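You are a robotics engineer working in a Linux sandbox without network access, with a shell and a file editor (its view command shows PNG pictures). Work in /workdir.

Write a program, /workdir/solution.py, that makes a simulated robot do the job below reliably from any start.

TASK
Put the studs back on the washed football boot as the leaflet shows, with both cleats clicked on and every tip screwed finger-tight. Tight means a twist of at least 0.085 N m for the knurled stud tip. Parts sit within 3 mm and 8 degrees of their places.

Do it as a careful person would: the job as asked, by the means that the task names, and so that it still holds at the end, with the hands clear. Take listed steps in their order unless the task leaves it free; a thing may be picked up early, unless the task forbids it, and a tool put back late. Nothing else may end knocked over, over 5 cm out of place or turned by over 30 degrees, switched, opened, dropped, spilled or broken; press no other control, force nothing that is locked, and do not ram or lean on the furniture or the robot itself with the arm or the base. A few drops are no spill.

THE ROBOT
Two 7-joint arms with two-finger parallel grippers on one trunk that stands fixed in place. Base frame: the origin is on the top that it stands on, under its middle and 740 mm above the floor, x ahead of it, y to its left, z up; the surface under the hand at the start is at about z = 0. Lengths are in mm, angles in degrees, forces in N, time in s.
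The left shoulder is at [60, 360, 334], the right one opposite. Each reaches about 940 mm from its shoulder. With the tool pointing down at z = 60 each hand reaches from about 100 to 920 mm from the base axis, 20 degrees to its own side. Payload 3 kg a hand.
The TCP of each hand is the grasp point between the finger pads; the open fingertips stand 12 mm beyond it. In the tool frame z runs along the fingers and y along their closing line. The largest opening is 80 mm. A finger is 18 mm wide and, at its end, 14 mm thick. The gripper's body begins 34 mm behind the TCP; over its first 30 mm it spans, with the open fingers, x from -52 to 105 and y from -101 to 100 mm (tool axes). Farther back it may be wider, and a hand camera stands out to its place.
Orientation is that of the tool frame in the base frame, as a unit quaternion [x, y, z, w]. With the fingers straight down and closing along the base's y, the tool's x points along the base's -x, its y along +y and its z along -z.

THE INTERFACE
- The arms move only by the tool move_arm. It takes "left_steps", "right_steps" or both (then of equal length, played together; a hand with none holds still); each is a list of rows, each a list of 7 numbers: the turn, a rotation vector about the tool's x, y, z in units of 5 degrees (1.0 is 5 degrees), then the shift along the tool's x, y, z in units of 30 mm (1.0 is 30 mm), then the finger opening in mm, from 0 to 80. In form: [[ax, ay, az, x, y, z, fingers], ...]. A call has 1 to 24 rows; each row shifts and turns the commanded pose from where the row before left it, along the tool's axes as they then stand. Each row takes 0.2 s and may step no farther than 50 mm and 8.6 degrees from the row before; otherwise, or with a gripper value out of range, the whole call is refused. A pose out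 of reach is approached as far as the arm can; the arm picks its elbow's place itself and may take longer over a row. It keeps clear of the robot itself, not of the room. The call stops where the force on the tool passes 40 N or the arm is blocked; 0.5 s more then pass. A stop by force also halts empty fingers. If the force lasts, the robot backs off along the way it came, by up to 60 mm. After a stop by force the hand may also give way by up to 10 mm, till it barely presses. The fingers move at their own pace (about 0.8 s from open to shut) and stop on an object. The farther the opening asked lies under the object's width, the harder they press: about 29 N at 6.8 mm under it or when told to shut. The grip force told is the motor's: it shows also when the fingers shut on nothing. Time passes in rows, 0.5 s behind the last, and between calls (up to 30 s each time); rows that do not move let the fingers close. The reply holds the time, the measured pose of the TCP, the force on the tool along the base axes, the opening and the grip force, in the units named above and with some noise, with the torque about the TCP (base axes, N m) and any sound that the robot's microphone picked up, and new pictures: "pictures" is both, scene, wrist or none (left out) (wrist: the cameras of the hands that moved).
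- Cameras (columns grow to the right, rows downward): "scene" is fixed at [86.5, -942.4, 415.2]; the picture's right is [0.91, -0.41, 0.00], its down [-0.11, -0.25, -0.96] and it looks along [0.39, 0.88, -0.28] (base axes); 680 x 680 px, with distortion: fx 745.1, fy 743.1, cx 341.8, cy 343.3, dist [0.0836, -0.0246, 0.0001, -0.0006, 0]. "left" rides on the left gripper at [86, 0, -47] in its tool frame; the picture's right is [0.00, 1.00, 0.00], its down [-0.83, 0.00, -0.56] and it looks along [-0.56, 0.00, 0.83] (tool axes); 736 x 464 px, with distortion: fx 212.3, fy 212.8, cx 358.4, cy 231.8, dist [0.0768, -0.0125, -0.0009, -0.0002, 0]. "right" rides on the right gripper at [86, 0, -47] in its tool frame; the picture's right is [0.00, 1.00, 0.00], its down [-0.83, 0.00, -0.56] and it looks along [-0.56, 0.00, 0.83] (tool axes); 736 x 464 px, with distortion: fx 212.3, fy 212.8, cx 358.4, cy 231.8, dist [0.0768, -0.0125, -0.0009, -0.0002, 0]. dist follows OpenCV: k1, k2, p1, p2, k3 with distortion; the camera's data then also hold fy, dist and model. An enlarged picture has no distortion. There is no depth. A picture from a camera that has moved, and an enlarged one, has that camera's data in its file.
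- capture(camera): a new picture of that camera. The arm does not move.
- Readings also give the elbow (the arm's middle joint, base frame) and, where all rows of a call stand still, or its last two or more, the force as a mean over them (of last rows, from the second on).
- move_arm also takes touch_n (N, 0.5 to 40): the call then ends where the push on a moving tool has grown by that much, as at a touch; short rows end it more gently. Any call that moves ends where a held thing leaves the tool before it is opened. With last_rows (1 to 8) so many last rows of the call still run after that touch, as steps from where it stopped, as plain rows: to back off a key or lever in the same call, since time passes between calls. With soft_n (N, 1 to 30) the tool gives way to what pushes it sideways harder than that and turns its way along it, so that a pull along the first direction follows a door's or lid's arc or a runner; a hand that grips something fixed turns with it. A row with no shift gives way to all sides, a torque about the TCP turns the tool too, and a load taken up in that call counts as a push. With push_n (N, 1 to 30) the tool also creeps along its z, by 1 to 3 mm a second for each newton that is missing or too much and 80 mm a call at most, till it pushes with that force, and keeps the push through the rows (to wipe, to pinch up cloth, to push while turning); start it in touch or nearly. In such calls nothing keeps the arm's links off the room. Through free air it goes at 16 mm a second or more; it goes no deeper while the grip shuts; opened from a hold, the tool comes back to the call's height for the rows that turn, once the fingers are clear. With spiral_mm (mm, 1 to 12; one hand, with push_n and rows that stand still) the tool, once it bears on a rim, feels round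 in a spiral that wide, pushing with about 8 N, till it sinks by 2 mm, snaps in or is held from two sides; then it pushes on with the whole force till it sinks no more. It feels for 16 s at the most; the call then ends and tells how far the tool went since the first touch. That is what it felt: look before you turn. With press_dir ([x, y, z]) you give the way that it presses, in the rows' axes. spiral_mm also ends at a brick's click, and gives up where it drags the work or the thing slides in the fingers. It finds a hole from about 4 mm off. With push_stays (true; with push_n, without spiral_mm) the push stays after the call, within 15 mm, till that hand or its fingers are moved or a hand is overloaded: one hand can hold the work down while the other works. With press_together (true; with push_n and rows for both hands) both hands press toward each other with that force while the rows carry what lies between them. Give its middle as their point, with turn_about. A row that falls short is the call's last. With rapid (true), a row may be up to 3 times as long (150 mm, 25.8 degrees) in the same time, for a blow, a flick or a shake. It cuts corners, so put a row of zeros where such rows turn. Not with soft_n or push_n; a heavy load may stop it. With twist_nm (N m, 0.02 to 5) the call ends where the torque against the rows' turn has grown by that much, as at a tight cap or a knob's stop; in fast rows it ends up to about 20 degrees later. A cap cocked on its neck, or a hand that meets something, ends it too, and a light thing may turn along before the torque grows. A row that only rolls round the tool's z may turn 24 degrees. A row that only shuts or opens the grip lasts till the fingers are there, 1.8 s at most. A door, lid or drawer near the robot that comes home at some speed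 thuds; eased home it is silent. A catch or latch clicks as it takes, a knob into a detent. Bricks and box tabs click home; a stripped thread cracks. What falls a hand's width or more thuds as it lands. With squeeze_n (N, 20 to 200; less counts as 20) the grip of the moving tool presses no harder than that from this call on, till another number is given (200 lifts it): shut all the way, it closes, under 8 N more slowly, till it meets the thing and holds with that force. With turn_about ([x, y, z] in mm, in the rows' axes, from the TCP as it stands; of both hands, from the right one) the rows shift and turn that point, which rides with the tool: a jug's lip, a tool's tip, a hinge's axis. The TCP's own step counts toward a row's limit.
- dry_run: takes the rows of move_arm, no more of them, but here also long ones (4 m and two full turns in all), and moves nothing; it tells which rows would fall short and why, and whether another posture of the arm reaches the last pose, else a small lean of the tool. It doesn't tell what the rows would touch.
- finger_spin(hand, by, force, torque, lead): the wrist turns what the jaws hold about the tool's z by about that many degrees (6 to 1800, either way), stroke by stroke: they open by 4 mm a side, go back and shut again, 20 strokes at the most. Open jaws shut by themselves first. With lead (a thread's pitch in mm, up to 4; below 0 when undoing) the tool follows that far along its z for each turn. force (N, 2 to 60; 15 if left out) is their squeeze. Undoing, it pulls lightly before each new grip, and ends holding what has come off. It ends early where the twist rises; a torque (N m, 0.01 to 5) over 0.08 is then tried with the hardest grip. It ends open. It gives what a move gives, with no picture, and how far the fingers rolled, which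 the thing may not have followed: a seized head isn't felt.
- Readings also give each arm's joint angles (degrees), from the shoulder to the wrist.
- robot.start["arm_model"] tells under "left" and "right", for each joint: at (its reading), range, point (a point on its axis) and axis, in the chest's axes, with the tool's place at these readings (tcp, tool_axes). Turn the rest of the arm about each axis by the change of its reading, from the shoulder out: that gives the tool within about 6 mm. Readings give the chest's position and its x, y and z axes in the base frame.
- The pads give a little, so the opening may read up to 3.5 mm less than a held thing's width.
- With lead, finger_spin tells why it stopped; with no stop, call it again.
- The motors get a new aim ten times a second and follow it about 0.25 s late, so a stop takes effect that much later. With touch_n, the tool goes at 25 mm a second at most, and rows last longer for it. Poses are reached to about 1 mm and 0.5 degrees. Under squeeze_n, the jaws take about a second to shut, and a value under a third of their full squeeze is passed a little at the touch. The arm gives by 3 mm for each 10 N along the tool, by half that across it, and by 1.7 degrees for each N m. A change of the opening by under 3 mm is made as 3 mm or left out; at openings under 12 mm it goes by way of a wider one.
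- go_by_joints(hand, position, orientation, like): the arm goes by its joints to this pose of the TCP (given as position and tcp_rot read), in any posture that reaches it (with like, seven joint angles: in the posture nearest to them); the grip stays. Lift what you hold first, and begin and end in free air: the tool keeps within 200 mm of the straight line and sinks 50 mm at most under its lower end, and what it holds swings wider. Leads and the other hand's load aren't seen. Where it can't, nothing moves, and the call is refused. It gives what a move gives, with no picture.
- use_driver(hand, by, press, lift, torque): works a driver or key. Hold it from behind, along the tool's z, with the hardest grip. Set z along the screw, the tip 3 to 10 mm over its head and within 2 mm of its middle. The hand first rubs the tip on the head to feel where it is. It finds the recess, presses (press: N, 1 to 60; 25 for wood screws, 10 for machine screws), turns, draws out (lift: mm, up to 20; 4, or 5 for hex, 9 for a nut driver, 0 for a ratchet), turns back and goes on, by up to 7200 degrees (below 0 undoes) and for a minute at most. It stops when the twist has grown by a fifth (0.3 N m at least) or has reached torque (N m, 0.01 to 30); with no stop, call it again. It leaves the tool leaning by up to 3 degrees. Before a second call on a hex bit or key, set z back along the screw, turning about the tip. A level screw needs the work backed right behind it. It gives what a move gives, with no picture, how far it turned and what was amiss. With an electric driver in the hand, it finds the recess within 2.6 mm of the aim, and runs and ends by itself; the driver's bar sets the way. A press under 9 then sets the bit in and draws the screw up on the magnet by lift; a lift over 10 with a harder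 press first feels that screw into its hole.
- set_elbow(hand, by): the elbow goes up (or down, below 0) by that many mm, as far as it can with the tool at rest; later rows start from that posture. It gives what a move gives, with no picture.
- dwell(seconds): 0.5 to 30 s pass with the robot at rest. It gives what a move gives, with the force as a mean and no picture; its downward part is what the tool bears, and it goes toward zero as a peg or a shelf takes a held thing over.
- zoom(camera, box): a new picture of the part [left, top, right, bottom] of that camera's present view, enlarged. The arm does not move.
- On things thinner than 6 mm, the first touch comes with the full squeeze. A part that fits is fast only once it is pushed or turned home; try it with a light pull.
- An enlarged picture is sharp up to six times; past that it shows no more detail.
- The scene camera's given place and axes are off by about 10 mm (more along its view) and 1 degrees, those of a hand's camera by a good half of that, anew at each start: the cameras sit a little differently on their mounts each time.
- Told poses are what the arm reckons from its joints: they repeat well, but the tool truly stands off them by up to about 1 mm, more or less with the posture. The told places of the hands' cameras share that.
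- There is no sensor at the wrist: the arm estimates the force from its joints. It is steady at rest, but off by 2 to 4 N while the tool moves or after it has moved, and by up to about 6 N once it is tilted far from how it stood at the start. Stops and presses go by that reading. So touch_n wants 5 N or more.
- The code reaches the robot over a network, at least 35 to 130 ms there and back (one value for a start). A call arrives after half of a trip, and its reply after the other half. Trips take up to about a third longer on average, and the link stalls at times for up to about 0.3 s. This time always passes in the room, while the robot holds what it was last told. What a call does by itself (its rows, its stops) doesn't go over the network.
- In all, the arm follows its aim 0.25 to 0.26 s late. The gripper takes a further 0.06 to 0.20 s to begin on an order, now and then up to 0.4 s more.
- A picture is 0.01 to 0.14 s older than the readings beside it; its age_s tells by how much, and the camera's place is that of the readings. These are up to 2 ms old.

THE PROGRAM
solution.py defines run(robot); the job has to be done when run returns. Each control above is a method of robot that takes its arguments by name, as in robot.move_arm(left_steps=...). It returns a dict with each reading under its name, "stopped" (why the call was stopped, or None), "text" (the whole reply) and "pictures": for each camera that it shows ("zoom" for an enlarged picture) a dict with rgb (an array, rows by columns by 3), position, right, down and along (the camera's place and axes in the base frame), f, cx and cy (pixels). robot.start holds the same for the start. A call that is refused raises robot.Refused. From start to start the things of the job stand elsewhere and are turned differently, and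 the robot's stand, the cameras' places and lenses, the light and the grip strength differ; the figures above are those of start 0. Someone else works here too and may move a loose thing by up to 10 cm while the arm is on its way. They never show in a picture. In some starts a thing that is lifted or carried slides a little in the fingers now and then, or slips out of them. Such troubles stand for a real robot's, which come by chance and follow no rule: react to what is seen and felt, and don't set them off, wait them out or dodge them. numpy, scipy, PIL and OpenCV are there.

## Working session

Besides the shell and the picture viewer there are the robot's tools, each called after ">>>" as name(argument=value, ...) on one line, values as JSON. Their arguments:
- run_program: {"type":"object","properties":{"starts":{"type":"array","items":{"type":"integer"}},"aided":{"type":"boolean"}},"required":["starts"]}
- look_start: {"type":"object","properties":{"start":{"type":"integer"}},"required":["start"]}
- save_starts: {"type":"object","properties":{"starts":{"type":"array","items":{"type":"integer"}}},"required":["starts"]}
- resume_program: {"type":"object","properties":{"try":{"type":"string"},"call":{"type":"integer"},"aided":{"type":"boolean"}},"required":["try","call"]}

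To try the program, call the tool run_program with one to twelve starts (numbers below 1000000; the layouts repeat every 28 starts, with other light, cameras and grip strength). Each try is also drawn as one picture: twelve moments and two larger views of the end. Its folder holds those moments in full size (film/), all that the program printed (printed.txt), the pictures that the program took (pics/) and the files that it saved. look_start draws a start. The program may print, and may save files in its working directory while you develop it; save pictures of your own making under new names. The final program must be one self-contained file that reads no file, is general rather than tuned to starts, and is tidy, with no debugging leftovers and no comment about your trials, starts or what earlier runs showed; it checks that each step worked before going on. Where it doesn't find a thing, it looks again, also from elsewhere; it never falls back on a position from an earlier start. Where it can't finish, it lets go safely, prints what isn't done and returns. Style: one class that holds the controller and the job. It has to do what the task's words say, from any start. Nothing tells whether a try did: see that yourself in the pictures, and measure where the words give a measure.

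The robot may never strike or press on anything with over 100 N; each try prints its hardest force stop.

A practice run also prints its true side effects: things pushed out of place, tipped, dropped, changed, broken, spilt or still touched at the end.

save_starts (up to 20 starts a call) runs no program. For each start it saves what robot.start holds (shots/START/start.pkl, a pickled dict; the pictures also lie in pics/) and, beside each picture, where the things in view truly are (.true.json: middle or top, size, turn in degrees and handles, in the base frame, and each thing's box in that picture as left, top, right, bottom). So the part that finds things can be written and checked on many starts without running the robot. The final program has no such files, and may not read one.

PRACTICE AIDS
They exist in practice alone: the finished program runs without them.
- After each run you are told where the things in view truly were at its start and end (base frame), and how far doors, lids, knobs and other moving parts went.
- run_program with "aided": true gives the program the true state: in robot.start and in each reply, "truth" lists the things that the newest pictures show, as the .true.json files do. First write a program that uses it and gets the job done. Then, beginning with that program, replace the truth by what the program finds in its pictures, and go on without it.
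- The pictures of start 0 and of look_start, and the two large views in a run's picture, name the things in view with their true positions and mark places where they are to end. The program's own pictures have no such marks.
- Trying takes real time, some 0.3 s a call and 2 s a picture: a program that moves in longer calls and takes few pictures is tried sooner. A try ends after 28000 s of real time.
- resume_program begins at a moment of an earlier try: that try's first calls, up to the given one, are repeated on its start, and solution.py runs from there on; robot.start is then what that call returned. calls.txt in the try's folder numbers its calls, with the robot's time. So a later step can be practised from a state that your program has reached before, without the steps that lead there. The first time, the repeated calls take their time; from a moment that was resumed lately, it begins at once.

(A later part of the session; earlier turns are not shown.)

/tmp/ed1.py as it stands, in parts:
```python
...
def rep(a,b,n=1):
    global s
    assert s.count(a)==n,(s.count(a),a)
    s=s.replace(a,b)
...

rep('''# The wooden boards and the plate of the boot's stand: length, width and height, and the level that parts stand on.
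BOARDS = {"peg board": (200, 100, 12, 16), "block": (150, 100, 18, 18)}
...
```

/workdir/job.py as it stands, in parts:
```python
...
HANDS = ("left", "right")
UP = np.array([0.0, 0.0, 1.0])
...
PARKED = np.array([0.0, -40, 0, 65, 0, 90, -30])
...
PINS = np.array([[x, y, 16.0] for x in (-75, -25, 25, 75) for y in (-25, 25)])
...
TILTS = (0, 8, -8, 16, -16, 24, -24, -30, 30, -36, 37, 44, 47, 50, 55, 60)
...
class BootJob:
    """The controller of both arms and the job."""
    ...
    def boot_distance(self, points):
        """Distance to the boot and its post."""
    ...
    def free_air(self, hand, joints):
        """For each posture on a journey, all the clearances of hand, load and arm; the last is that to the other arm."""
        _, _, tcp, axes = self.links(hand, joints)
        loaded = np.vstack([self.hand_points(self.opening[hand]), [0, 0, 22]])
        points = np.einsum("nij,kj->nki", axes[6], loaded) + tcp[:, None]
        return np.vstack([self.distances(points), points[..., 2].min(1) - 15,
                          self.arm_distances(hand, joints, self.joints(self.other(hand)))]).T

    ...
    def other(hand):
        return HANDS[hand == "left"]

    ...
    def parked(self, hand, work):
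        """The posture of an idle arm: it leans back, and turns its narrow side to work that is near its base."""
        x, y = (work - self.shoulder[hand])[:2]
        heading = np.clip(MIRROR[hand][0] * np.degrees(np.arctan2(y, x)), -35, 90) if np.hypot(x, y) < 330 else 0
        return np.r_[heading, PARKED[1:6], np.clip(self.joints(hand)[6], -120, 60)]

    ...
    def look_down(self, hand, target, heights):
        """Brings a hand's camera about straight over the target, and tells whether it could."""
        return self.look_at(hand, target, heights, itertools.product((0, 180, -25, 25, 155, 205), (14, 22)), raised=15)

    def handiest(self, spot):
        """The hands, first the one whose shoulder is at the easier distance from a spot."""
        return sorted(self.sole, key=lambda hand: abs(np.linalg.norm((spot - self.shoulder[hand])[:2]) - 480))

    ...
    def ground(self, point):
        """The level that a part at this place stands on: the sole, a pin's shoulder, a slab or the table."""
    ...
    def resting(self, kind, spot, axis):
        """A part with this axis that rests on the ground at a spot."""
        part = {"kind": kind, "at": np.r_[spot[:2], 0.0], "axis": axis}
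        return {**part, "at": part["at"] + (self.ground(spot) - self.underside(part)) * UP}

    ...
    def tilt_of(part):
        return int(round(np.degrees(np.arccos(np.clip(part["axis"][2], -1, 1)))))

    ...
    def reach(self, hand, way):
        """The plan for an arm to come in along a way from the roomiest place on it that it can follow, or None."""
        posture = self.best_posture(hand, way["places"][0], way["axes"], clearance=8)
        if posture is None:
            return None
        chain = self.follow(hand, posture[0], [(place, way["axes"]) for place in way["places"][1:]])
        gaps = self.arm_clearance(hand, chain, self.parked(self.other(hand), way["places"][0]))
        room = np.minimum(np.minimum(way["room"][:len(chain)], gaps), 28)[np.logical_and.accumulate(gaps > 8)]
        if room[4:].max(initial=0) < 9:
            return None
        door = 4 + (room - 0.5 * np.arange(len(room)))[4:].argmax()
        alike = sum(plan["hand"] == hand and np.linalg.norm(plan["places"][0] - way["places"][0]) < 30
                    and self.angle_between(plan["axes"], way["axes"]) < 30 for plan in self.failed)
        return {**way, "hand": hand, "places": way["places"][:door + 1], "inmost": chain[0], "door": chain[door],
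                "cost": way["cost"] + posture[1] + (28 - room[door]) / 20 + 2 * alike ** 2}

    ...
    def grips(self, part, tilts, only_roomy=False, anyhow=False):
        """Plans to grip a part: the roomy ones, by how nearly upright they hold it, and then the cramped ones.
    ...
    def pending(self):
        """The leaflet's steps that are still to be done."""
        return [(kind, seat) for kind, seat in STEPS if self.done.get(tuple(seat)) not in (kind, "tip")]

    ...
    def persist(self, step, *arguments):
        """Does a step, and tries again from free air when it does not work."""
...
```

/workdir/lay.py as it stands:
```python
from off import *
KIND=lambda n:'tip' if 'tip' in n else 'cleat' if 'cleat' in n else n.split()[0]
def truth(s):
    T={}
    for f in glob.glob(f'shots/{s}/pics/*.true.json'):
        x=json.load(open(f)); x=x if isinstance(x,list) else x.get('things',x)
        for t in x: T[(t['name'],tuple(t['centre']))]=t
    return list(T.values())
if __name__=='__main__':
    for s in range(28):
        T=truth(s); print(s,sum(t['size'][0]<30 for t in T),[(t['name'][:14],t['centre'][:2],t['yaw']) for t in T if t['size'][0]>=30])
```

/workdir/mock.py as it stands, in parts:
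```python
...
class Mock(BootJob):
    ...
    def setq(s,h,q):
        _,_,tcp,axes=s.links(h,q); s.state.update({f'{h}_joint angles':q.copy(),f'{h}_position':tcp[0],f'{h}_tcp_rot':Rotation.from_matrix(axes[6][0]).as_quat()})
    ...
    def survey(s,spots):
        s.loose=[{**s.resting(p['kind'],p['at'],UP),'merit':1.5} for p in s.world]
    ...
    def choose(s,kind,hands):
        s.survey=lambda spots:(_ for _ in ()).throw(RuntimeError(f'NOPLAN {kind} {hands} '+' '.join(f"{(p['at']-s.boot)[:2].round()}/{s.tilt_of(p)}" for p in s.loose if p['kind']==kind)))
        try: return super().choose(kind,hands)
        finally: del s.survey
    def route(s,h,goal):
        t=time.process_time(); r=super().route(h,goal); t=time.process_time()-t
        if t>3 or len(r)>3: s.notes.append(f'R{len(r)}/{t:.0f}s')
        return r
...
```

```bash
cd /workdir && sed -n 1290,1773p job.py
```

```text
        return -(corners @ axes[2]).min() + abs(axes[2, 1]) * (opening / 2 + 14)

    def grip_pose(self, part, grip):
        """The tool's pose and opening for a grip on a part's round body, and how far along the pads the body lies.

        A grip is (yaw, tilt, bank, aside, depth); the last two put the body in the pads' grooves or beside them.
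        """
        shape, axes, (aside, depth) = SHAPES[part["kind"]], self.attitude(*grip[:3]), grip[3:]
        opening = shape["width"] + 8 + 8 * abs(part["axis"][:2] @ axes[:2, 1])
        place = part["at"] + shape["grip"] * part["axis"] - aside * axes[:, 0]
        level = self.underside(part) + (1.2 if depth else shape["fingertips"]) + self.pad_depth(axes, opening)
        depth = max((place[2] - level) / axes[2, 2], depth)
        return place - depth * axes[:, 2], axes, opening, depth

    def grip_way(self, part, grip, veer=0):
        """The way in for a grip, if the hand has room and its camera sees the part on the way, else None."""
        place, axes, opening, depth = self.grip_pose(part, grip)
        way = self.way_in(place, axes, opening, part["at"], veer) if depth < 11.3 else None
        if way is None or not self.can_see(self.lens_at("left", way["places"][4], axes)["position"], part["at"], 1):
            return None
        return {**way, "part": part, "grip": np.array(grip, float), "held": self.between_pads(part, place, axes)}

    def polished(self, part, grip, rounds):
        """A grip that is changed in small random steps to be less cramped, with its cost."""
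        low, high = np.array([[grip[0] - 15, -38, -20, -6, 8], [grip[0] + 15, 64, 20, 6, 10.5]])
        best = np.inf, grip
        for step in range(rounds):
            grip = np.clip(best[1] + self.dice.normal(0, [6, 4, 4, 1.5, 0.7]) * self.dice.uniform() * bool(step), low, high)
            place, axes, opening, depth = self.grip_pose(part, grip)
            tall, beside = self.leeway(self.way_out(place, axes)[[0, 1, 3]], axes, opening, part["at"])
            cost = self.crampedness(tall, beside) * np.exp(max(depth - 11, 0) + max(0.3 - beside.min(), 0) + abs(grip[2]) / 25)
            best = min(best, (cost, grip), key=lambda option: option[0])
        return best

    def grips(self, part, tilts, only_roomy=False, anyhow=False):
        """Plans to grip a part: the roomy ones, by how nearly upright they hold it, and then the cramped ones.

        A lying part is taken across its axis, unless it may be taken anyhow.
        """
        if self.tilt_of(part) % 180 and not anyhow:
            heading = np.degrees(np.arctan2(*part["axis"][1::-1]))
            groups = [[(yaw, tilt, 0, np.clip(-tilt / 6, -2, 2), 9)] for yaw in (heading, heading + 180) for tilt in tilts]
        else:
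            groups = [[(yaw, tilt, 0, aside, 9) for yaw in range(0, 360, 8) for aside in (-5.5, 5.5)] for tilt in tilts]
            groups = [[(yaw, 0, 0, 0, 0) for yaw in range(0, 360, 8)]] * (self.tilt_of(part) == 0) + groups
        groups.sort(key=lambda group: abs(self.lean_of({"axis": part["axis"] @ self.attitude(*group[0][:2])})))
        cramped = []
        for group in groups:
            ways = [self.grip_way(part, grip) for grip in group]
            plans = sorted(filter(None, (self.best_plan(hand, ways) for hand in self.sole)), key=lambda plan: plan["cost"])
            yield from (plan for plan in plans if plan["cost"] < ROOMY)
            cramped += [plan for plan in plans if plan["cost"] >= ROOMY]
        if not only_roomy:
            seeds = {}
            for _, grip in sorted((self.polished(part, grip, 1) for group in groups for grip in group), key=lambda o: o[0]):
                seeds.setdefault((grip[0] // 24, grip[1] // 16), grip)
            for seed in list(seeds.values())[:16]:
                grip = self.polished(part, seed, 200)[1]
                ways = [self.grip_way(part, grip, veer) for veer in VEERS]
                cramped += filter(None, (self.best_plan(hand, ways) for hand in self.sole))
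            yield from sorted(cramped, key=lambda plan: plan["cost"])

    def straight_grip(self, part, hands):
        """The best plan to grip an upright part from straight above with room to spare, or None."""
        ways = [self.grip_way(part, (yaw, 0, 0, 0, 0)) for yaw in range(0, 360, 12)] * (self.tilt_of(part) == 0)
        ways = [way for way in ways if way and way["cost"] < ROOMY]
        plan = min(filter(None, (self.best_plan(hand, ways) for hand in hands)), key=lambda plan: plan["cost"], default=None)
        return plan if plan and plan["cost"] < ROOMY + 1 else None

    def free_spots(self, spare):
        """Places with room to set a part down: on the table, the roomiest first, and then on the block."""
        spots = self.level_grid([400, self.boot[1], 5], (240, 480), 40).reshape(-1, 3)
        room = np.minimum.reduce([self.room_distance(spots + 90 * UP) - 25, self.room_distance(spots),
                                  1.5 * self.low_distance(spots, spare), self.base_room(spots) - 50])
        stretch = np.max([np.linalg.norm((spots - self.shoulder[hand])[:, :2], axis=1) for hand in HANDS], axis=0)
        order = np.argsort(stretch / 5 - np.minimum(room, 110))
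        spots = list(spots[order][room[order] > 50][::2][:24])
        if "block" in self.boards:
            rim = np.array([[x, y, 45] for x in (-64, -25, 25, 64) for y in (-38, 0, 38) if abs(x) == 64 or y])
            spots += [spot for spot in self.placed(rim, self.boards["block"])
                      if all(np.linalg.norm((spot - part["at"])[:2]) > 30 for part in self.loose)]
        return spots

    def releases(self, hand, held, tilts, spare, every=False):
        """Plans to set a held part down with the tool at these tilts: the best one for each spot, or every one."""
        for tilt, spot in itertools.product(tilts, self.free_spots(spare)):
            ways = []
            for yaw in range(0, 360, 20):
                axes = self.attitude(yaw, tilt)
                part = self.resting(held["kind"], spot, axes @ held["axis"])
                place = part["at"] - axes @ held["at"]
                place[2] = max(place[2], self.ground(spot) + self.pad_depth(axes, 0) + 0.6)
                way = self.way_in(place, axes, SHAPES[held["kind"]]["width"] + 8, spare)
                rests = min(SHAPES[held["kind"]]["tilts"], key=lambda tilt: abs(tilt - self.tilt_of(part)))
                axis = self.turn(2, np.degrees(np.arctan2(*part["axis"][1::-1]))) @ self.turn(1, rests) @ UP
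                ways.append(way and {**way, "part": {**self.resting(held["kind"], spot, axis), "merit": SURE}})
                if place[2] + (self.shell @ axes[2]).min() < 2.5:
                    break
            plans = (self.best_plan(hand, group) for group in (np.c_[ways] if every else [ways]))
            yield from (plan for plan in plans if plan and plan["cost"] < 6)

    def plan_standing(self, hand, held, hands, spare):
        """A plan to stand a held part up where one of the hands can grip it from straight above, or None."""
        lean = self.lean_of(held)
        key = hand, held["kind"], round(lean), round(held["at"][0]), tuple(hands)
        if key not in self.memo and abs(held["axis"][1]) < 0.5:
            slacks = np.array([0] if abs(lean) < 28 else [0, 3, 6] if held["kind"] == "tip" else [0, 9, 18, 27])
            plans = self.releases(hand, held, [tilt for tilt in lean - np.sign(lean) * slacks if -52 < tilt < 62], spare)
            self.memo[key] = next((plan for plan in plans if self.straight_grip(plan["part"], hands)), None)
        return self.memo.get(key)

    def plan_lying(self, hand, held, spare):
        """A plan to lay a held part down where a slanted grip can stand it up next, or None."""
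        lean = self.lean_of(held)
        tilt = np.clip(lean - np.copysign(90, lean), -28, 44)
        for plan in itertools.islice(self.releases(hand, held, [tilt], spare, every=True), 80):
            if self.tilt_of(plan["part"]) > 90 or any(
                    self.plan_standing(grip["hand"], grip["held"], HANDS, spare)
                    for grip in self.grips(plan["part"], (47, 44, -30), only_roomy=True)):
                return plan
        return None

    def plan_fetch(self, parts, hands):
        """The plan for a straight grip on one of the parts, else for a grip that leads to one, else for any grip, or None."""
        self.memo = {}
        for part in parts:
            plan = self.straight_grip(part, hands)
            if plan:
                return plan
        for part, standing in itertools.product(parts, (True, False)):
            for plan in self.grips(part, TILTS):
                if (self.plan_standing(plan["hand"], plan["held"], HANDS if self.tilt_of(part) else hands, part["at"])
                        if standing else self.plan_lying(plan["hand"], plan["held"], part["at"])):
                    return plan
                if standing and self.tilt_of(part) > 150:
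                    break
        return next((plan for part in parts if self.tilt_of(part) for plan in self.grips(part, TILTS, anyhow=True)), None)

    def choose(self, kind, hands):
        """The plan for the next grip toward a part of this kind. It looks around if there is none.

        Any part that lies on the sole or in a cramped place comes first, since every stud takes more of the room.
        """
        for _ in itertools.chain([None], self.look_around()):
            wanted = [part for part in self.loose if part["kind"] in dict(self.pending()) and part["merit"] == SURE]
            urgent = [part for part in wanted if part["at"][2] > SOLE or not any(self.grips(part, TILTS, only_roomy=True))]
            plan = self.plan_fetch(urgent, hands) or self.plan_fetch([part for part in self.loose if part["kind"] == kind], hands)
            if plan:
                return plan
        self.blanks = []
        raise Trouble(f"no {NAMES[kind]} is to be found within reach")

    def pick(self, plan):
        """Grips a part after a close look. Tells the plan as it went, or None if the look showed something else."""
        hand, listed = plan["hand"], plan["part"]
        self.fingers(hand, plan["opening"])
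        self.enter(plan)
        part = self.examine(hand, listed)
        if part and self.alike(part, listed):
            swing = np.angle(complex(*part["axis"][:2]) * complex(*listed["axis"][:2]).conjugate(), deg=True)
            turns = [swing] if self.tilt_of(part) % 180 else (0, -2, 2, -4, 4)
            ways = [self.grip_way(part, plan["grip"] + [turn, 0, 0, 0, 0], plan["veer"]) for turn in turns]
            plan = self.best_plan(hand, ways) or (plan if np.linalg.norm(part["at"] - listed["at"]) < 1.2 else None)
        else:
            plan = None
        if plan is None:
            self.leave(hand)
            if part is None:
                self.survey([listed["at"]])
            return None
        self.inside[hand] = plan
        self.glide(hand, plan["places"][1], plan["axes"])
        self.descend(hand, plan["places"][0], (7, 5, 3.2, 1.6, 0))
        if (abs(self.pose(hand)[0] - plan["places"][0]) > [2.5, 2.5, 1.5]).any():
            raise Trouble(f"the fingers met something beside the {NAMES[part['kind']]}")
        width = self.fingers(hand, 0)
        if width < EMPTY or self.tilt_of(part) == 0 and abs(width - SHAPES[part["kind"]]["width"] - 0.3) > 1.8:
            self.fingers(hand, plan["opening"])
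            raise Trouble(f"the fingers missed the {NAMES[part['kind']]}")
        self.loose = [known for known in self.loose if known is not part]
        self.held[hand] = self.between_pads(part, *self.pose(hand))
        self.leave(hand)
        return plan

    def check_grip(self, hand):
        """Looks at the part in the fingers and notes how it sits there."""
        place, axes = self.pose(hand)
        part = self.in_room(self.held[hand], place, axes)
        jaws = place, axes, self.state[f"{hand}_width"]
        picture = self.cut_out(self.zoom(hand, part["at"], 14), part["at"], 18, 9)
        guesses = [{**part, "axis": Rotation.from_rotvec(swing * axes[:, 1], degrees=True).apply(part["axis"])}
                   for swing in (0, -10, 10, -20, 20, -35, 35)]
        guesses = self.search(picture, guesses, 6, jaws, axes[:, :2].T * [[1], [0.15]])
        part = max((self.refine(picture, guess, (axes * [3, 0.6, 0.3]).T, axes[:, 1], jaws) for guess in guesses[:3]),
                   key=lambda fitted: fitted["fit"])
        self.held[hand] = self.in_tool(part, place, axes)
        return self.held[hand]

    def put_aside(self, hand, hands):
        """Sets the held part down where it can be gripped better."""
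        held = self.check_grip(hand)
        self.memo = {}
        plan = (self.plan_standing(hand, held, hands, None) or self.plan_standing(hand, held, HANDS, None)
                or self.plan_lying(hand, held, None) or next(self.releases(hand, held, [0], None), None))
        if plan is None:
            raise Trouble(f"there is no room to set the {NAMES[held['kind']]} down")
        self.enter(plan)
        self.glide(hand, plan["places"][1], plan["axes"])
        self.feel_down(hand, plan["places"][0][2] - 1.5)
        self.held[hand] = None
        self.fingers(hand, plan["opening"])
        self.loose.insert(0, plan["part"])
        self.leave(hand)

    def fetch(self, kind, hands):
        """Gets a part of this kind upright into one of the hands, and tells which."""
        for _ in range(16):
            plan = self.pick(self.choose(kind, hands))
            if plan and plan["part"]["kind"] == kind and not plan["grip"][1:].any() and plan["hand"] in hands:
                return plan["hand"]
            if plan:
                self.put_aside(plan["hand"], hands)
        raise Trouble(f"no {NAMES[kind]} could be gripped upright")

    # ------------------------------------------------------------------ the work on the sole

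    def plan_seat(self, hand, kind, seat):
        """The plan to come straight down on a seat with room to roll the wrist, for a tip by a long stroke, or None."""
        places = self.on_sole(hand, seat) + np.outer([12, 20, 30, 42, 58, 72], UP)
        inward = self.unit(self.placed(np.array([0, -20, 0]), self.boot) - places[0] * [1, 1, 0])
        rolls = np.arange(-10, 241, 10) if kind == "tip" else np.arange(-30, 31, 15)
        low, high = self.limits[hand][6]
        idle = self.parked(self.other(hand), places[0])
        plans = []
        for yaw in range(0, 360, 15):
            plan = self.reach(hand, {"places": places, "axes": self.attitude(yaw), "room": places[:, 2] - 190, "cost": 0})
            if plan is None:
                continue
            rolled = plan["inmost"] + np.outer(rolls, np.eye(7)[6] * MIRROR[hand])
            _, _, tcp, axes = self.links(hand, rolled)
            free = ((self.arm_clearance(hand, rolled, idle) > 5) & (self.hand_clearance(tcp + 25 * UP, axes[6], 24) > 1)
                    & (rolled[:, 6] > low + 15) & (rolled[:, 6] < high - 15))
            stroke = np.r_[-99, rolls][np.argmin(np.r_[free, False])]
            if stroke >= (60 if kind == "tip" else 30):
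                awkward = (240 - stroke) / 40 if kind == "tip" else -0.5 * inward @ plan["axes"][:, 0]
                plans.append({**plan, "stroke": stroke - 10, "cost": plan["cost"] + awkward})
        return min(plans, key=lambda plan: plan["cost"], default=None)

    def sight_seat(self, hand, seat):
        """Finds the boot anew by the open bushes nearest to a seat, and tells where the seat is."""
        bushes = sorted((bush for bush in BUSHES if self.done.get(tuple(bush)) != "tip"),
                        key=lambda bush: np.linalg.norm(bush - seat))
        bushes = np.array(bushes[:1 if (bushes[0] == seat).all() else 4])
        picture = self.zoom(hand, self.on_sole(hand, bushes), 20)
        rings = [(bush, *self.bush_ring(picture, self.on_sole(hand, bush), 9, tuple(bush) in self.done)) for bush in bushes]
        pairs = np.array([(self.on_sole(hand, bush), ring) for bush, ring, quality in rings if quality > 0.5])
        if len(pairs) < (len(bushes) + 1) // 2:
            self.adrift = True
            raise Trouble("the bushes are not where they were")
        expected, seen = (pairs @ [1, 1j, 0]).T
        spin = np.exp(1j * np.angle(np.vdot(expected - expected.mean(), seen) + 1))
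        for sole in [self.boot, *self.sole.values()]:
            middle = (complex(*sole[:2]) - expected.mean()) * spin + seen.mean()
            sole[:3] = middle.real, middle.imag, sole[2] + np.angle(spin, deg=True)
        if tuple(seat) in self.done and tuple(seat) not in self.doubted and self.bare(picture, self.on_sole(hand, seat)):
            self.doubted.add(tuple(seat))
            raise Trouble(f"the {NAMES[self.done.pop(tuple(seat))]} has come off its bush")
        return self.on_sole(hand, seat)

    def bare(self, picture, bush):
        """Whether the green sole shows on both sides of a bush, where a collar would be."""
        away = np.degrees(np.arctan2(*(bush - self.viewpoint(picture)[0])[1::-1]))
        flanks = np.array([self.turn(2, away + np.r_[-120:-59:5, 60:121:5]) @ [radius, 0, TOPS["white"]]
                           for radius in (6.7, 7.3, 7.9)])
        return (self.greenness(self.sample(picture, bush + flanks)) > 0.08).mean() > 0.45

    def sunk(self, hand, seat):
        """How far the held part's foot is under the top of its seat."""
        foot = self.underside(self.in_room(self.held[hand], *self.pose(hand))) - self.sole[hand][3]
        return seat[2] + RIM * (self.held[hand]["kind"] != "cleat") - foot

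    def offer(self, hand, seat):
        """Lowers the held part onto its seat till it touches.

        Unless the part has slid, the look before the grip tells best where it sits across the pads.
        """
        plan, gripped = self.inside[hand], self.held[hand]
        kind, seen = gripped["kind"], self.check_grip(hand)
        sight = seen["at"] - self.lens[hand]["position"]
        change = seen["at"] - gripped["at"]
        slide = change - sight * change[2] / sight[2]
        if (seen["fit"] < 0.35 or min(abs(change[0]), abs(slide[0])) > (2.2 if kind == "tip" else 3.0)
                or abs(self.lean_of(seen)) > 7 or abs(self.state[f"{hand}_width"] - SHAPES[kind]["width"]) > 0.9):
            raise Trouble(f"the {NAMES[kind]} has shifted in the fingers")
        self.held[hand] = {**gripped, "at": gripped["at"] + slide * [0.25, 1, 0]}
        place = self.sight_seat(hand, seat) - plan["axes"] @ self.held[hand]["at"]
        place[2] = self.pose(hand)[0][2] + self.sunk(hand, seat)
        self.glide(hand, place + 18 * UP, plan["axes"])
        self.descend(hand, place, (13, 9, 5.5, 3))
        for _ in range(3):
            if self.sunk(hand, seat) < -1.2:
                self.feel_down(hand, place[2] - 10)

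    def press(self, hand, force, rolls=(0,) * 6):
        """Pushes along the tool with a steady force while it rolls by these steps."""
        rows = [[0, 0, roll / 5, 0, 0, 0, self.opening[hand]] for roll in rolls]
        self.call("move_arm", **{f"{hand}_steps": rows}, push_n=force)

    def wriggle(self, hand, seat, depth):
        """Twists the held part to and fro under a light push till it has slid so deep onto its seat."""
        for _ in range(4):
            if self.sunk(hand, seat) < depth:
                self.press(hand, 8, WRIGGLE)
        if self.sunk(hand, seat) < depth:
            raise Trouble(f"the {NAMES[self.held[hand]['kind']]} does not go onto its seat")

    def let_go(self, hand):
        """Opens the fingers around a part on the sole."""
        self.ease(hand)
        held, self.held[hand] = self.held[hand], None
        self.fingers(hand, SHAPES[held["kind"]]["width"] + 7)

    def click_on(self, hand, seat):
        """Stands the held cleat on its peg and presses it home."""
        self.snapped = False
        self.offer(hand, seat)
        self.wriggle(hand, seat, 1.8)
        self.let_go(hand)
        self.excess(hand, "cleat", seat)
        self.press_home(hand)

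    def press_home(self, hand):
        """Presses on the cleat under the shut fingertips, harder each time, till it snaps."""
        for force in (10, 14, 18, 22, 26, 30, 30):
            if not self.snapped:
                self.press(hand, force)
        self.ease(hand)
        if not self.snapped:
            raise Trouble("the cleat does not snap on")

    def slip_on(self, hand, seat):
        """Slips the held collar over its bush."""
        self.offer(hand, seat)
        self.wriggle(hand, seat, 2.8)
        self.let_go(hand)

    def roll(self, hand, angle, lead=0.0):
        """Rolls the tool about its own axis while it follows a thread of this pitch."""
        count = int(abs(angle) / 23) + 1
        row = [0, 0, angle / count / 5, 0, 0, lead * angle / count / 360 / 30, self.opening[hand]]
        if self.call("move_arm", **{f"{hand}_steps": [row] * count})["stopped"]:
            raise Trouble(f"the {hand} wrist was stopped in its turn")

    def screw_in(self, hand, seat):
        """Starts the held tip in its bush, runs it most of the way down in long strokes, and tightens it."""
        plan = self.inside[hand]
        self.offer(hand, seat)
        if self.sunk(hand, seat) < -2.2:
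            raise Trouble("the tip does not reach its bush")
        self.held[hand] = None
        self.glide(hand, self.pose(hand)[0] - UP)
        strokes = int(np.ceil(900 / plan["stroke"]))
        for stroke in range(1, strokes + 1):
            self.roll(hand, 900 / strokes, PITCH)
            level = self.on_sole(hand, seat)[2] + RIM + 19.3 - PITCH * 2.5 * stroke / strokes
            place = np.r_[self.pose(hand)[0][:2], level]
            self.fingers(hand, 19)
            self.roll(hand, -900 / strokes)
            self.settle(hand, place, plan["axes"])
            if stroke < strokes and abs(self.fingers(hand, 0) - SHAPES["tip"]["width"]) > 2:
                raise Trouble("the tip does not stand in its bush")
        self.tighten(hand)

    def tighten(self, hand):
        """Turns the tip between the fingers on till the wrist feels the twist."""
        self.opening[hand] = 21.0
        for twist in TWISTS[:1] * 4 + TWISTS[1:]:
            reply = self.call("finger_spin", hand=hand, by=400, force=60, torque=twist, lead=PITCH)
            if "rose to the torque" in (reply["stopped"] or ""):
                return
        raise Trouble("the tip does not get tight")

    def excess(self, hand, kind, seat):
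        """Feels with shut fingertips how far the top of what is on a seat stands above where it should."""
        level = self.on_sole(hand, seat)[2] + TOPS[kind] + FINGERTIP
        self.glide(hand, np.r_[self.pose(hand)[0][:2], level + 9])
        self.fingers(hand, 0)
        self.feel_down(hand, level - 4)
        return self.pose(hand)[0][2] - level

    def make_good(self, hand, kind, seat):
        """Tells, by feel, whether an earlier attempt has left its part on the seat; if so, it drives the part home."""
        self.fingers(hand, 0)
        self.enter(self.plan_seat(hand, kind, seat))
        excess = self.excess(hand, kind, seat)
        if excess < -SEATED:
            self.begun.remove((kind, *seat))
            self.leave(hand)
            self.survey([self.on_sole(hand, seat)])
            return False
        if kind == "cleat":
            self.press_home(hand)
        elif kind == "tip":
            self.glide(hand, self.pose(hand)[0] + 3 * UP)
            self.fingers(hand, 21)
            self.descend(hand, self.on_sole(hand, seat) + (RIM + 16.3 + excess) * UP, (8, 5, 2.5, 0))
            self.tighten(hand)
        else:
            self.press(hand, 8, WRIGGLE)
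        return True

    def next_step(self):
        """Puts the next part on its seat and checks that it is home."""
        kind, seat = self.pending()[0]
        plans = {hand: self.plan_seat(hand, kind, seat) for hand in self.sole}
        hands = sorted(filter(plans.get, plans), key=lambda hand: plans[hand]["cost"])
        if not hands:
            raise Trouble(f"no hand reaches the seat of the {NAMES[kind]}")
        hand = hands[0]
        if (kind, *seat) not in self.begun or not self.make_good(hand, kind, seat):
            hand = self.fetch(kind, hands)
            self.begun.add((kind, *seat))
            self.enter(self.plan_seat(hand, kind, seat))
            {"cleat": self.click_on, "tip": self.screw_in}.get(kind, self.slip_on)(hand, seat)
        if abs(self.excess(hand, kind, seat)) > SEATED:
            raise Trouble(f"the {NAMES[kind]} is not home")
        self.done[tuple(seat)], self.underway = kind, None
        self.leave(hand)

    def pending(self):
        """The leaflet's steps that are still to be done."""
        return [(kind, seat) for kind, seat in STEPS if self.done.get(tuple(seat)) not in (kind, "tip")]

    def recover(self):
        """Gets both hands out and empty after a step that did not work, and looks for what has moved or fallen."""
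        self.failed += filter(None, [self.underway])
        self.underway = None
        for hand in HANDS:
            if not self.held[hand] and not self.opening[hand] and self.state[f"{hand}_width"] > EMPTY:
                self.fingers(hand, 21)
            self.leave(hand)
        if self.adrift:
            self.find_boot_again()
        for hand in filter(self.held.get, HANDS):
            self.put_aside(hand, HANDS)
        while self.lost:
            self.survey([self.lost.pop()])

    def persist(self, step, *arguments):
        """Does a step, and tries again from free air when it does not work."""
        for tries_left in range(5, -1, -1):
            try:
                self.recover()
                return step(*arguments)
            except (Trouble, self.robot.Refused) as trouble:
                if not tries_left:
                    raise Trouble(trouble) from None
                print(f"Trying again: {trouble}")

    def withdraw(self):
        """Takes both arms clear of the work."""
        for hand in HANDS:
            self.park(hand, AFAR)

    def run(self):
        """Does the whole job and tells what is left undone."""
        try:
            for hand in HANDS:
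                self.persist(self.get_bearings, hand)
            self.persist(self.take_stock)
            while self.pending():
                self.persist(self.next_step)
        except Trouble as trouble:
            print(f"Giving up: {trouble}")
        try:
            self.persist(self.withdraw)
        except Trouble as trouble:
            print(f"The arms stay where they are: {trouble}")
        undone = ", ".join(NAMES[kind] for kind, _ in self.pending())
        print(f"Not fitted: {undone}" if undone else "All studs are on the boot.")


def run(robot):
    BootJob(robot).run()
```

```bash
cd /workdir && cat mock.py dbg.py
```

```text
import sys,os
os.environ['OMP_NUM_THREADS']=os.environ['OPENBLAS_NUM_THREADS']='1'
from off import *
from lay import KIND
DB=L('db.pkl')
class Mock(BootJob):
    def __init__(s,n,verbose=False):
        r=R(); r.start=L(f'shots/{n}/start.pkl'); super().__init__(r); d=DB[n]; s.verbose=verbose
        s.state=dict(r.start); s.boot=d['boot'].copy(); s.leaflet=d['leaflet']; s.boards=dict(d['boards']); s.sole={h:np.r_[s.boot,0] for h in HANDS}
        s.world=[]; s.notes=[]; s.picks=0; s.nlegs=0
        for t in d['parts']:
            tilt=min((0,51,90,135,180),key=lambda a:abs(a-t['tilt'])); h=HEAD.get((n,tilt),t['yaw'])
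            p=s.resting(KIND(t['name']),np.array(t['centre']),s.turn(2,h)@s.turn(1,tilt)@UP)
            s.world.append({**p,'merit':1.5})
        s.survey([]); s.grip=dict.fromkeys(HANDS)
        for h in HANDS: s.setq(h,PARKED.copy())
    def setq(s,h,q):
        _,_,tcp,axes=s.links(h,q); s.state.update({f'{h}_joint angles':q.copy(),f'{h}_position':tcp[0],f'{h}_tcp_rot':Rotation.from_matrix(axes[6][0]).as_quat()})
    def get_bearings(s,h): pass
    def survey(s,spots):
        s.loose=[{**s.resting(p['kind'],p['at'],UP),'merit':1.5} for p in s.world]
    def call(s,control,**kw):
        s.state['stopped']=None; s.state['text']=''
        if control=='go_by_joints': s.setq(kw['hand'],np.array(kw['like'])); s.nlegs+=1
        elif control=='finger_spin': s.state['stopped']='rose to the torque'
        elif control=='move_arm':
            h=[h for h in HANDS if f'{h}_steps' in kw][0]; p,a=s.pose(h); poses=[]
            for row in kw[f'{h}_steps']:
                p=p+a@row[3:6]*30; a=a@Rotation.from_rotvec(np.array(row[:3])*5,degrees=True).as_matrix(); poses.append((p,a))
            if all(not any(r[:2]) and not any(r[3:5]) and r[2] for r in kw[f'{h}_steps']):
                q=s.joints(h); q[6]+=MIRROR[h][6]*5*sum(r[2] for r in kw[f'{h}_steps']); s.setq(h,q)
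            else:
                c=s.follow(h,s.joints(h),poses)
                if len(c)<=len(poses):
                    o=s.postures(h,p,a,0)
                    if not len(o): raise RuntimeError('unreachable')
                    q=o[np.linalg.norm(o-s.joints(h),axis=1).argmin()]
                    if abs(q-s.joints(h)).max()>45: s.notes.append(f'jump{abs(q-s.joints(h)).max():.0f}')
                    s.setq(h,q)
                else: s.setq(h,c[-1])
            if row[6]==0 and s.grip[h] is None:
                near=[w for w in s.world if np.linalg.norm(w['at']-p)<20]
                if near: s.world=[w for w in s.world if w is not near[0]]; s.grip[h]=s.in_tool(near[0],p,a); s.picks+=1
            if row[6]>0 and s.grip[h] is not None:
                w=s.in_room(s.grip[h],p,a); s.grip[h]=None
                if w['at'][2]<100:
                    rests=min(SHAPES[w['kind']]['tilts'],key=lambda t:abs(t-s.tilt_of(w)))
                    s.world.append(s.resting(w['kind'],w['at'],s.turn(2,np.degrees(np.arctan2(*w['axis'][1::-1])))@s.turn(1,rests)@UP))
            s.state[f'{h}_width']=row[6] or (SHAPES[s.grip[h]['kind']]['width'] if s.grip[h] else 12.6)
        return s.state
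    def examine(s,h,part):
        s.loose=[k for k in s.loose if k is not part]
        w=[w for w in s.world if np.linalg.norm(w['at']-part['at'])<12]
        if w: s.loose.append({**w[0],'merit':2.}); return s.loose[-1]
    def check_grip(s,h): s.held[h]={**s.grip[h],'fit':.6}; return s.held[h]
    def sight_seat(s,h,seat): return s.on_sole(h,seat)
    def wriggle(s,*a): pass
    def make_good(s,*a): return False
    def press(s,*a): s.snapped=True
    def excess(s,*a): return 0
    def pick(s,plan):
        p=plan['part']
        if plan['grip'][1:].any(): s.notes.append(f"{p['kind'][0]}{(p['at']-s.boot)[:2].round().astype(int)}{'/%d'%s.tilt_of(p) if s.tilt_of(p) else ''}:{plan['hand'][0]}{plan['grip'][1]:.0f}{'b%d'%plan['grip'][2] if plan['grip'][2] else ''}{'c%.0f'%plan['cost'] if plan['cost']>ROOMY else ''}")
        return super().pick(plan)
    def choose(s,kind,hands):
        s.survey=lambda spots:(_ for _ in ()).throw(RuntimeError(f'NOPLAN {kind} {hands} '+' '.join(f"{(p['at']-s.boot)[:2].round()}/{s.tilt_of(p)}" for p in s.loose if p['kind']==kind)))
        try: return super().choose(kind,hands)
        finally: del s.survey
    def route(s,h,goal):
        t=time.process_time(); r=super().route(h,goal); t=time.process_time()-t
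        if t>3 or len(r)>3: s.notes.append(f'R{len(r)}/{t:.0f}s')
        return r
    def screw_in(s,h,seat):
        if s.inside[h]['stroke']<200: s.notes.append(f"stroke{s.inside[h]['stroke']}")
        return super().screw_in(h,seat)
HEAD={(8,90):-172,(20,90):-87,(24,90):176,(11,90):102,(5,90):173,(26,90):77,(20,135):65}
def test(n):
    j=Mock(n); t=time.process_time(); bad=[]
    import signal,traceback
    def alarm(sig,fr): raise RuntimeError('NOPLAN TIMEOUT '+'>'.join(f.name for f in traceback.extract_stack(fr) if f.filename.endswith('job.py')))
    signal.signal(signal.SIGALRM,alarm); signal.alarm(int(os.environ.get('LIM',150)))
    while j.pending():
        kind,seat=j.pending()[0]
        try: j.persist(j.next_step)
        except Exception as e:
            j.done[tuple(seat)]=kind
            bad.append(f'{kind}{seat[:2]}: {e}')
            if 'NOPLAN' in str(e) and kind=='tip': break
            for h in HANDS: j.held[h]=j.grip[h]=j.inside[h]=None; j.setq(h,PARKED)
    signal.alarm(0)
    return f"{n} cpu{time.process_time()-t:.0f} picks{j.picks} "+' '.join(j.notes)+(' BAD '+' | '.join(bad) if bad else '')
if __name__=='__main__':
    from multiprocessing import Pool
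    with Pool(2) as p:
        for r in p.imap_unordered(test,[int(a) for a in sys.argv[1:]] or range(28)): print(r,flush=True)

# ---- development only ----
import pickle, time, traceback, functools
np.set_printoptions(suppress=True, precision=1, linewidth=200)
def short(v):
        if 'door' in v: return f"<{v['hand'][0]} {np.round(v.get('grip', [])).astype(int)} c{v['cost']:.1f} {short(v['part']) if 'part' in v else ''}>"
        if 'kind' in v: return f"({v['kind']} {v['at']} {np.round(v['axis'], 2).tolist() if abs(v['axis'][2]) < .9995 else ''} {v.get('fit', v.get('merit', 0)):.2f})"
        if 'clock' in v: return str(v['stopped'])
        return str({k: short(x) for k, x in v.items()})
    if isinstance(v, (float, np.floating)): return f'{v:.1f}'
    if isinstance(v, (list, tuple)): return ' '.join(map(short, v))
    return str(v)
LOG = open('log.txt', 'w', buffering=1)
class Dev(BootJob):
    depth = 0
    def log(self, *a): print(f"{self.state['clock']:.0f}", ' ' * self.depth, *a, file=LOG)
    def call(self, control, **kw):
        j7 = self.joints(kw['hand'])[6] if 'hand' in kw else 0
        r = super().call(control, **kw); self.ncall = getattr(self, 'ncall', 0) + 1
        heard = [l for l in r['text'].split('\n') if l.startswith('heard')]
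        if heard or r['stopped'] and 'as much as was asked' not in r['stopped'] or control == 'finger_spin' or 'spiral_mm' in kw:
            self.log('!', control, heard, str(r['stopped'])[:110], *([r.get('fingers rolled'), r.get('strokes'), j7, r[kw['hand'] + '_joint angles'][6]] if control == 'finger_spin' else []))
        return r
    def photograph(self, hand, box=None):
        p = super().photograph(hand, box); self.last = p; return p
    def true_near(self, hand, at):
        if 'truth' not in self.robot.start: return ''
        T = [t for t in self.robot.capture(camera=hand)['truth'] if t['size'][0] < 30]
        if not T: return 'T none'
        t = min(T, key=lambda t: np.linalg.norm(np.array(t['centre']) - at))
        return f"T {t['name'][:5]}{np.array(t['centre']) - at}/{t['tilt']}"
    def tiles(self, spot):
        r = super().tiles(spot)
        if r and 'truth' in self.robot.start:
            self.T = getattr(self, 'T', {})
            for t in self.robot.start['truth'] + self.robot.capture(camera=r[0]['hand'])['truth']: self.T[t['name'], tuple(t['centre'])] = t
        return r
    def choose(self, kind, hands):
        if not self.done and not hasattr(self, 'first'):
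            self.first = 1; pickle.dump({**self.snapshot(), 'truth': list(getattr(self, 'T', {}).values())}, open('s00.pkl', 'wb'))
        return super().choose(kind, hands)
    def keep(self, name, **kw):
        self.nkeep = getattr(self, 'nkeep', 0) + 1
        pickle.dump({**self.last, 'rgb': self.last['rgb'].astype('f2'), **kw}, open(f'k{self.nkeep:03d}_{name}.pkl', 'wb'))
    def snapshot(self):
        return {k: getattr(self, k) for k in ('opening', 'mount', 'lens', 'tint', 'sole', 'boot', 'leaflet', 'boards', 'loose', 'done', 'held', 'inside', 'blanks', 'lost', 'failed', 'begun', 'doubted')}
def traced(name, extra=None):
    def method(self, *a, **kw):
        self.depth += 1; t0 = time.process_time()
        try: r = getattr(BootJob, name)(self, *a, **kw)
        except Exception as e:
            self.depth -= 1; self.log(name, 'RAISED', repr(e)[:150], hs(self, a, 0) if a and isinstance(a[0], str) and a[0] in HANDS else ''); raise
        self.depth -= 1; dt = time.process_time() - t0
        self.log(name, short([x for x in a if not isinstance(x, dict)])[:60].replace('\n', ''), '->', short(r), extra(self, a, r) if extra else '', f'cpu{dt:.0f}' if dt > 5 else '')
        return r
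    setattr(Dev, name, method)
def hs(j, a, r):
    h = a[0]; return f"p{np.array(j.state[h + '_position'])} F{np.array(j.state[h + '_ft_force'])} w{j.state[h + '_width']} g{j.state[h + '_grasp_force']}"
def kept(name):
    def f(j, a, r):
        j.keep(name, result=r, args=a, mount=j.mount, pose=j.pose(a[0]), width=j.state[a[0] + '_width'], boards=j.boards, sole=j.sole); return f"k{j.nkeep} w{j.state[a[0] + '_width']} " + (
            j.true_near(a[0], (r or a[1])['at']) if name == 'examine' else j.true_near(a[0], j.in_room(r, *j.pose(a[0]))['at']) if name == 'check_grip' else '')
    return f
traced('get_bearings', lambda j, a, r: f"mount{np.round(j.mount[a[0]], 2).tolist()} sole{j.sole[a[0]]} leaf{j.leaflet}")
traced('survey', lambda j, a, r: f"{short(j.boards)} " + ' '.join(f"{p['kind'][0]}{p['at'][:2].round().astype(int)}{p['merit']:.1f}" for p in j.loose))
for n in ('excess', 'make_good', 'find_boot_again', 'bare'): traced(n)
def plan_fetch(self, parts, hands):
    t0 = time.process_time(); r = BootJob.plan_fetch(self, parts, hands); dt = time.process_time() - t0
    if parts: self.log('plan_fetch', len(parts), short(r), f'cpu{dt:.0f}' if dt > 5 else '')
    return r
Dev.plan_fetch = plan_fetch
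def descend(self, hand, place, heights):
    BootJob.descend(self, hand, place, heights); self.log('  descend', (self.pose(hand)[0] - place) @ self.pose(hand)[1], 'STOP' if self.state['stopped'] else '')
Dev.descend = descend
traced('put_aside', lambda j, a, r: short(j.underway) + j.true_near(a[0], j.underway['part']['at']))
for n in ('examine', 'check_grip', 'sight_seat'): traced(n, kept(n))
for n in ('offer', 'wriggle', 'click_on', 'screw_in'): traced(n, lambda j, a, r: hs(j, a, r) + (f' sunk{j.sunk(*a[:2]):.1f} held{j.held[a[0]]["at"]}' if j.held[a[0]] else ''))
def quiet(name):
    def method(self, *a, **kw):
        try: return getattr(BootJob, name)(self, *a, **kw)
        except Exception as e:
            h = a[0]['hand'] if isinstance(a[0], dict) else a[0]
            self.log(name, 'RAISED', repr(e)[:150], hs(self, [h], 0), self.joints(h)); raise
    setattr(Dev, name, method)
for n in ('pick', 'travel', 'leave'): quiet(n)
def snap(j, a, r):
    pickle.dump(j.snapshot(), open(f"s{sum(1 + (k == 'tip') for k in j.done.values()):02d}.pkl", 'wb')); return f"DONE boot{j.boot}"
traced('next_step', snap)
def resumed(robot, run, start, snap):
    class Fake: pass
    f = Fake(); f.start = pickle.load(open(f'/workdir/shots/{start}/start.pkl', 'rb')) if start < 28 else pickle.load(open(f'/workdir/runs/{run}_start{start}/start.pkl', 'rb'))
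    j = Dev(f); j.robot = robot; j.state = robot.start
    for k, v in pickle.load(open(f'/workdir/runs/{run}_start{start}/s{snap:02d}.pkl', 'rb')).items():
        if k != 'truth': setattr(j, k, v)
    j.first = 1
    return j
def run(robot):
    pickle.dump(robot.start, open('start.pkl', 'wb'))
    j = Dev(robot)
    try: j.run()
    except Exception: traceback.print_exc(limit=-3)
    print('clock', j.state['clock'], 'done', sum(1 + (k == 'tip') for k in j.done.values()))
```

```bash
cd /workdir && python3 - <<'E'
s=open('mock.py').read()
s=s.replace("""        s.survey([]); s.grip=dict.fromkeys(HANDS)
        for h in HANDS: s.setq(h,PARKED.copy())
""","""        s.grip=dict.fromkeys(HANDS); s.seen=0
        for h in HANDS: s.setq(h,PARKED.copy())
""")
s=s.replace("""    def survey(s,spots):
        s.loose=[{**s.resting(p['kind'],p['at'],UP),'merit':1.5} for p in s.world]
""","""    def survey(s,spots):
        s.nsurvey=getattr(s,'nsurvey',0)+1
        if s.nsurvey>6: raise RuntimeError('NOPLAN many surveys '+' '.join(f"{p['kind'][0]}{(p['at']-s.boot)[:2].round()}/{s.tilt_of(p)}" for p in s.loose))
        for spot in spots:
            if not any(s.look_down(h,np.r_[spot[:2],0],(400,440)) for h in s.handiest(np.r_[spot[:2],0])): s.notes.append('nolook')
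        new=[{**s.resting(p['kind'],p['at'],UP),'merit':1.5} for p in s.world if s.boot_distance(p['at'][None]+110*UP)[0]>0 and all(np.linalg.norm(p['at']-k['at'])>12 for k in s.loose)]
        s.loose+=new
        for part in sorted(new,key=lambda p:p['at'][1]):
            if s.ground(part['at'])!=PINS[0,2]: s.inspect(part)
    def inspect(s,part):
        n=s.seen; t=time.process_time(); super().inspect(part); t=time.process_time()-t
        if s.seen==n: s.notes.append(f"unseen{(part['at']-s.boot)[:2].round().astype(int)}")
        if t>8: s.notes.append(f'I{t:.0f}s')
""")
s=s.replace("""        s.loose=[k for k in s.loose if k is not part]
        w=""","""        s.loose=[k for k in s.loose if k is not part]; s.seen+=1
        w=""")
a=s.index("    def choose(s,kind,hands):"); b=s.index("    def route(s,h,goal):")
s=s[:a]+s[b:]
s=s.replace("""    while j.pending():
        kind,seat""","""    j.persist(j.take_stock); j.notes.append(f'stock{time.process_time()-t:.0f}s/{j.nlegs}legs/{len(j.loose)}')
    while j.pending():
        kind,seat""")
s=s.replace("""        if w: s.loose.append({**w[0],'merit':2.}); return s.loose[-1]""","""        if w: s.loose=[k for k in s.loose if np.linalg.norm(k['at']-w[0]['at'])>11]+[{**w[0],'merit':2.}]; return s.loose[-1]""")
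open('mock.py','w').write(s)
E
LIM=520 timeout 560 python3 mock.py 25 14 2>&1 | tail -30
```

```text
25 cpu330 picks24 stock5s/41legs/14 t[-72 -12]:r46b-11c17 t[-72 -12]:r46b-11c19 t[-72 -12]:r45b-8c36 R5/5s R5/7s c[-47 159]:r30 o[-45 387]:r-8 t[ 109 -383]:r-8 t[ -33 -342]:r30 stroke70 t[  87 -126]:l-8
14 cpu436 picks21 stock7s/44legs/14 c[-54 -89]:r49b-2c14 t[85 -8]:r-29b0 c[-80  52]:l-24 R4/1s t[-31  73]:r63b-2c26 R3/4s R4/3s t[ -18 -380]:r-8 t[  10 -346]:r-8 t[ 110 -111]:r24
Trying again: there is no free way for the right arm
Trying again: there is no free way for the right arm
```

```bash
cd /workdir && cat t63.py; cat > t65.py <<'E'
from mock import *
j=Mock(25); j.persist(j.take_stock)
p=[p for p in j.loose if np.linalg.norm((p['at']-j.boot)[:2]-(-72,-12))<5][0]
print(j.boot,p)
t=time.process_time()
plans=list(j.grips(p,TILTS)); print(len(plans),time.process_time()-t)
for pl in plans[:12]:
    h=pl['hand']
    j.setq(j.other(h),j.parked(j.other(h),pl['places'][0])); j.setq(h,PARKED.copy()); j.opening[h]=pl['opening']
    print(h,pl['grip'].round(),round(pl['cost'],1),len(pl['places']),pl['door'].round(),j.free_air(h,pl['door']).round()[0], pl['veer'])
    t=time.process_time()
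    try: r=BootJob.route(j,h,pl['door']); print('   ok',len(r),round(time.process_time()-t))
    except Trouble as e: print('   FAIL',round(time.process_time()-t))
E
timeout 550 python3 t65.py
```

```text
from t57 import *
sc=lambda g:g['fit']+.4*g.get('n',0)/90*(g['cover']-.2)
print([ (f[14:21],b['kind'][0],round(sc(b),2)) for f,o,c in L('/tmp/ex61.pkl') for b in [max(c,key=sc)] if o and sc(b)<.52])
print([ (f[14:21],b['kind'][0],round(sc(b),2)) for f,o,c in L('/tmp/ex58.pkl') if c for b in [max(c,key=sc)] if b['kind'] in ('cleat','orange') and sc(b)<.52])
j=load('042',81,10)
p=[p for p in j.loose if abs(p['at'][0]-121)<3][0]
for at in ([118.,-162,8],[119,-161.5,8],[120,-161,8]):
    q={**p,'at':np.array(at)}
    print(at,sorted({(round(pl['cost']),pl['hand'][0],*pl['grip'][:3].round(),len(pl['places'])) for pl in j.grips(q,TILTS)})[:4])
[ 190. -150.    0.] {'kind': 'tip', 'at': array([ 118., -162.,    8.]), 'axis': array([0., 0., 1.]), 'merit': 2.0}
2 16.244262074
right [186.  46. -12.  -6.   9.] 17.2 7 [ 88.  -0.  24. 171. -52.  52. -22.] [  9.  11.  53.  30.  48.  23.  34. 129. 263.] [0.15 0.   0.  ]
   FAIL 9
right [186.  45. -12.  -6.  10.] 17.6 14 [ 92. -12.  42. 167. -21.  62. -33.] [ 20.  34. 153.  30. 100.  33.  86. 114. 313.] [-0.15 -0.15  0.  ]
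   ok 3 5
```

```bash
cd /workdir && python3 - <<'E'
exec(open('/tmp/ed1.py').read().split("rep('''# The wooden")[0])
rep('''        return {**way, "hand": hand, "places": way["places"][:door + 1], "inmost": chain[0], "door": chain[door],
                "cost": way["cost"] + posture[1] + (28 - room[door]) / 20 + 2 * alike ** 2}''',
'''        return {**way, "hand": hand, "places": way["places"][:door + 1], "inmost": chain[0], "door": chain[door],
                "cost": way["cost"] + posture[1] + np.interp(room[door], [9, 14, 28], [3.5, 0.7, 0]) + 2 * alike ** 2}''')
open('job.py','w').write(s)
E
LIM=900 nohup python3 mock.py > /tmp/mock11.txt 2>&1 &
sleep 570; cat /tmp/mock11.txt
```

```text
0 cpu158 picks21 stock5s/35legs/14 c[-78 144]:r-8 t[ -40 -342]:l-8 t[   3 -234]/180:r44 t[190 120]/90:l50 t[ -60 -122]:l-16 t[-81 -38]:l-16 t[ 74 113]:l-16
1 cpu246 picks20 stock5s/40legs/14 t[ -64 -365]:l-32b-1 R5/0s t[-72  32]:l-23b5 R3/4s R4/3s c[-83 159]:r8b0 c[-54 369]:l47 o[135 369]:l-8 R4/0s t[ -91 -311]:l-30 R4/0s
2 cpu191 picks20 stock5s/39legs/14 t[  86 -154]:r6b0c8 c[-89  71]:l-8 t[  25 -368]:r-8 t[  95 -125]:r-16 t[-87 -72]:l-8 R4/0s R4/1s t[88 88]:l-8
3 cpu153 picks17 stock4s/30legs/14 t[ -25 -232]:l2b11 t[  33 -362]:l-8 t[ -79 -129]:l-8
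4 cpu106 picks19 stock4s/31legs/14 c[ 67 -86]:l-24 c[94 95]:l0 o[ 54 363]:r-8 t[ -59 -141]:l-8 t[120 -24]:r-8
```

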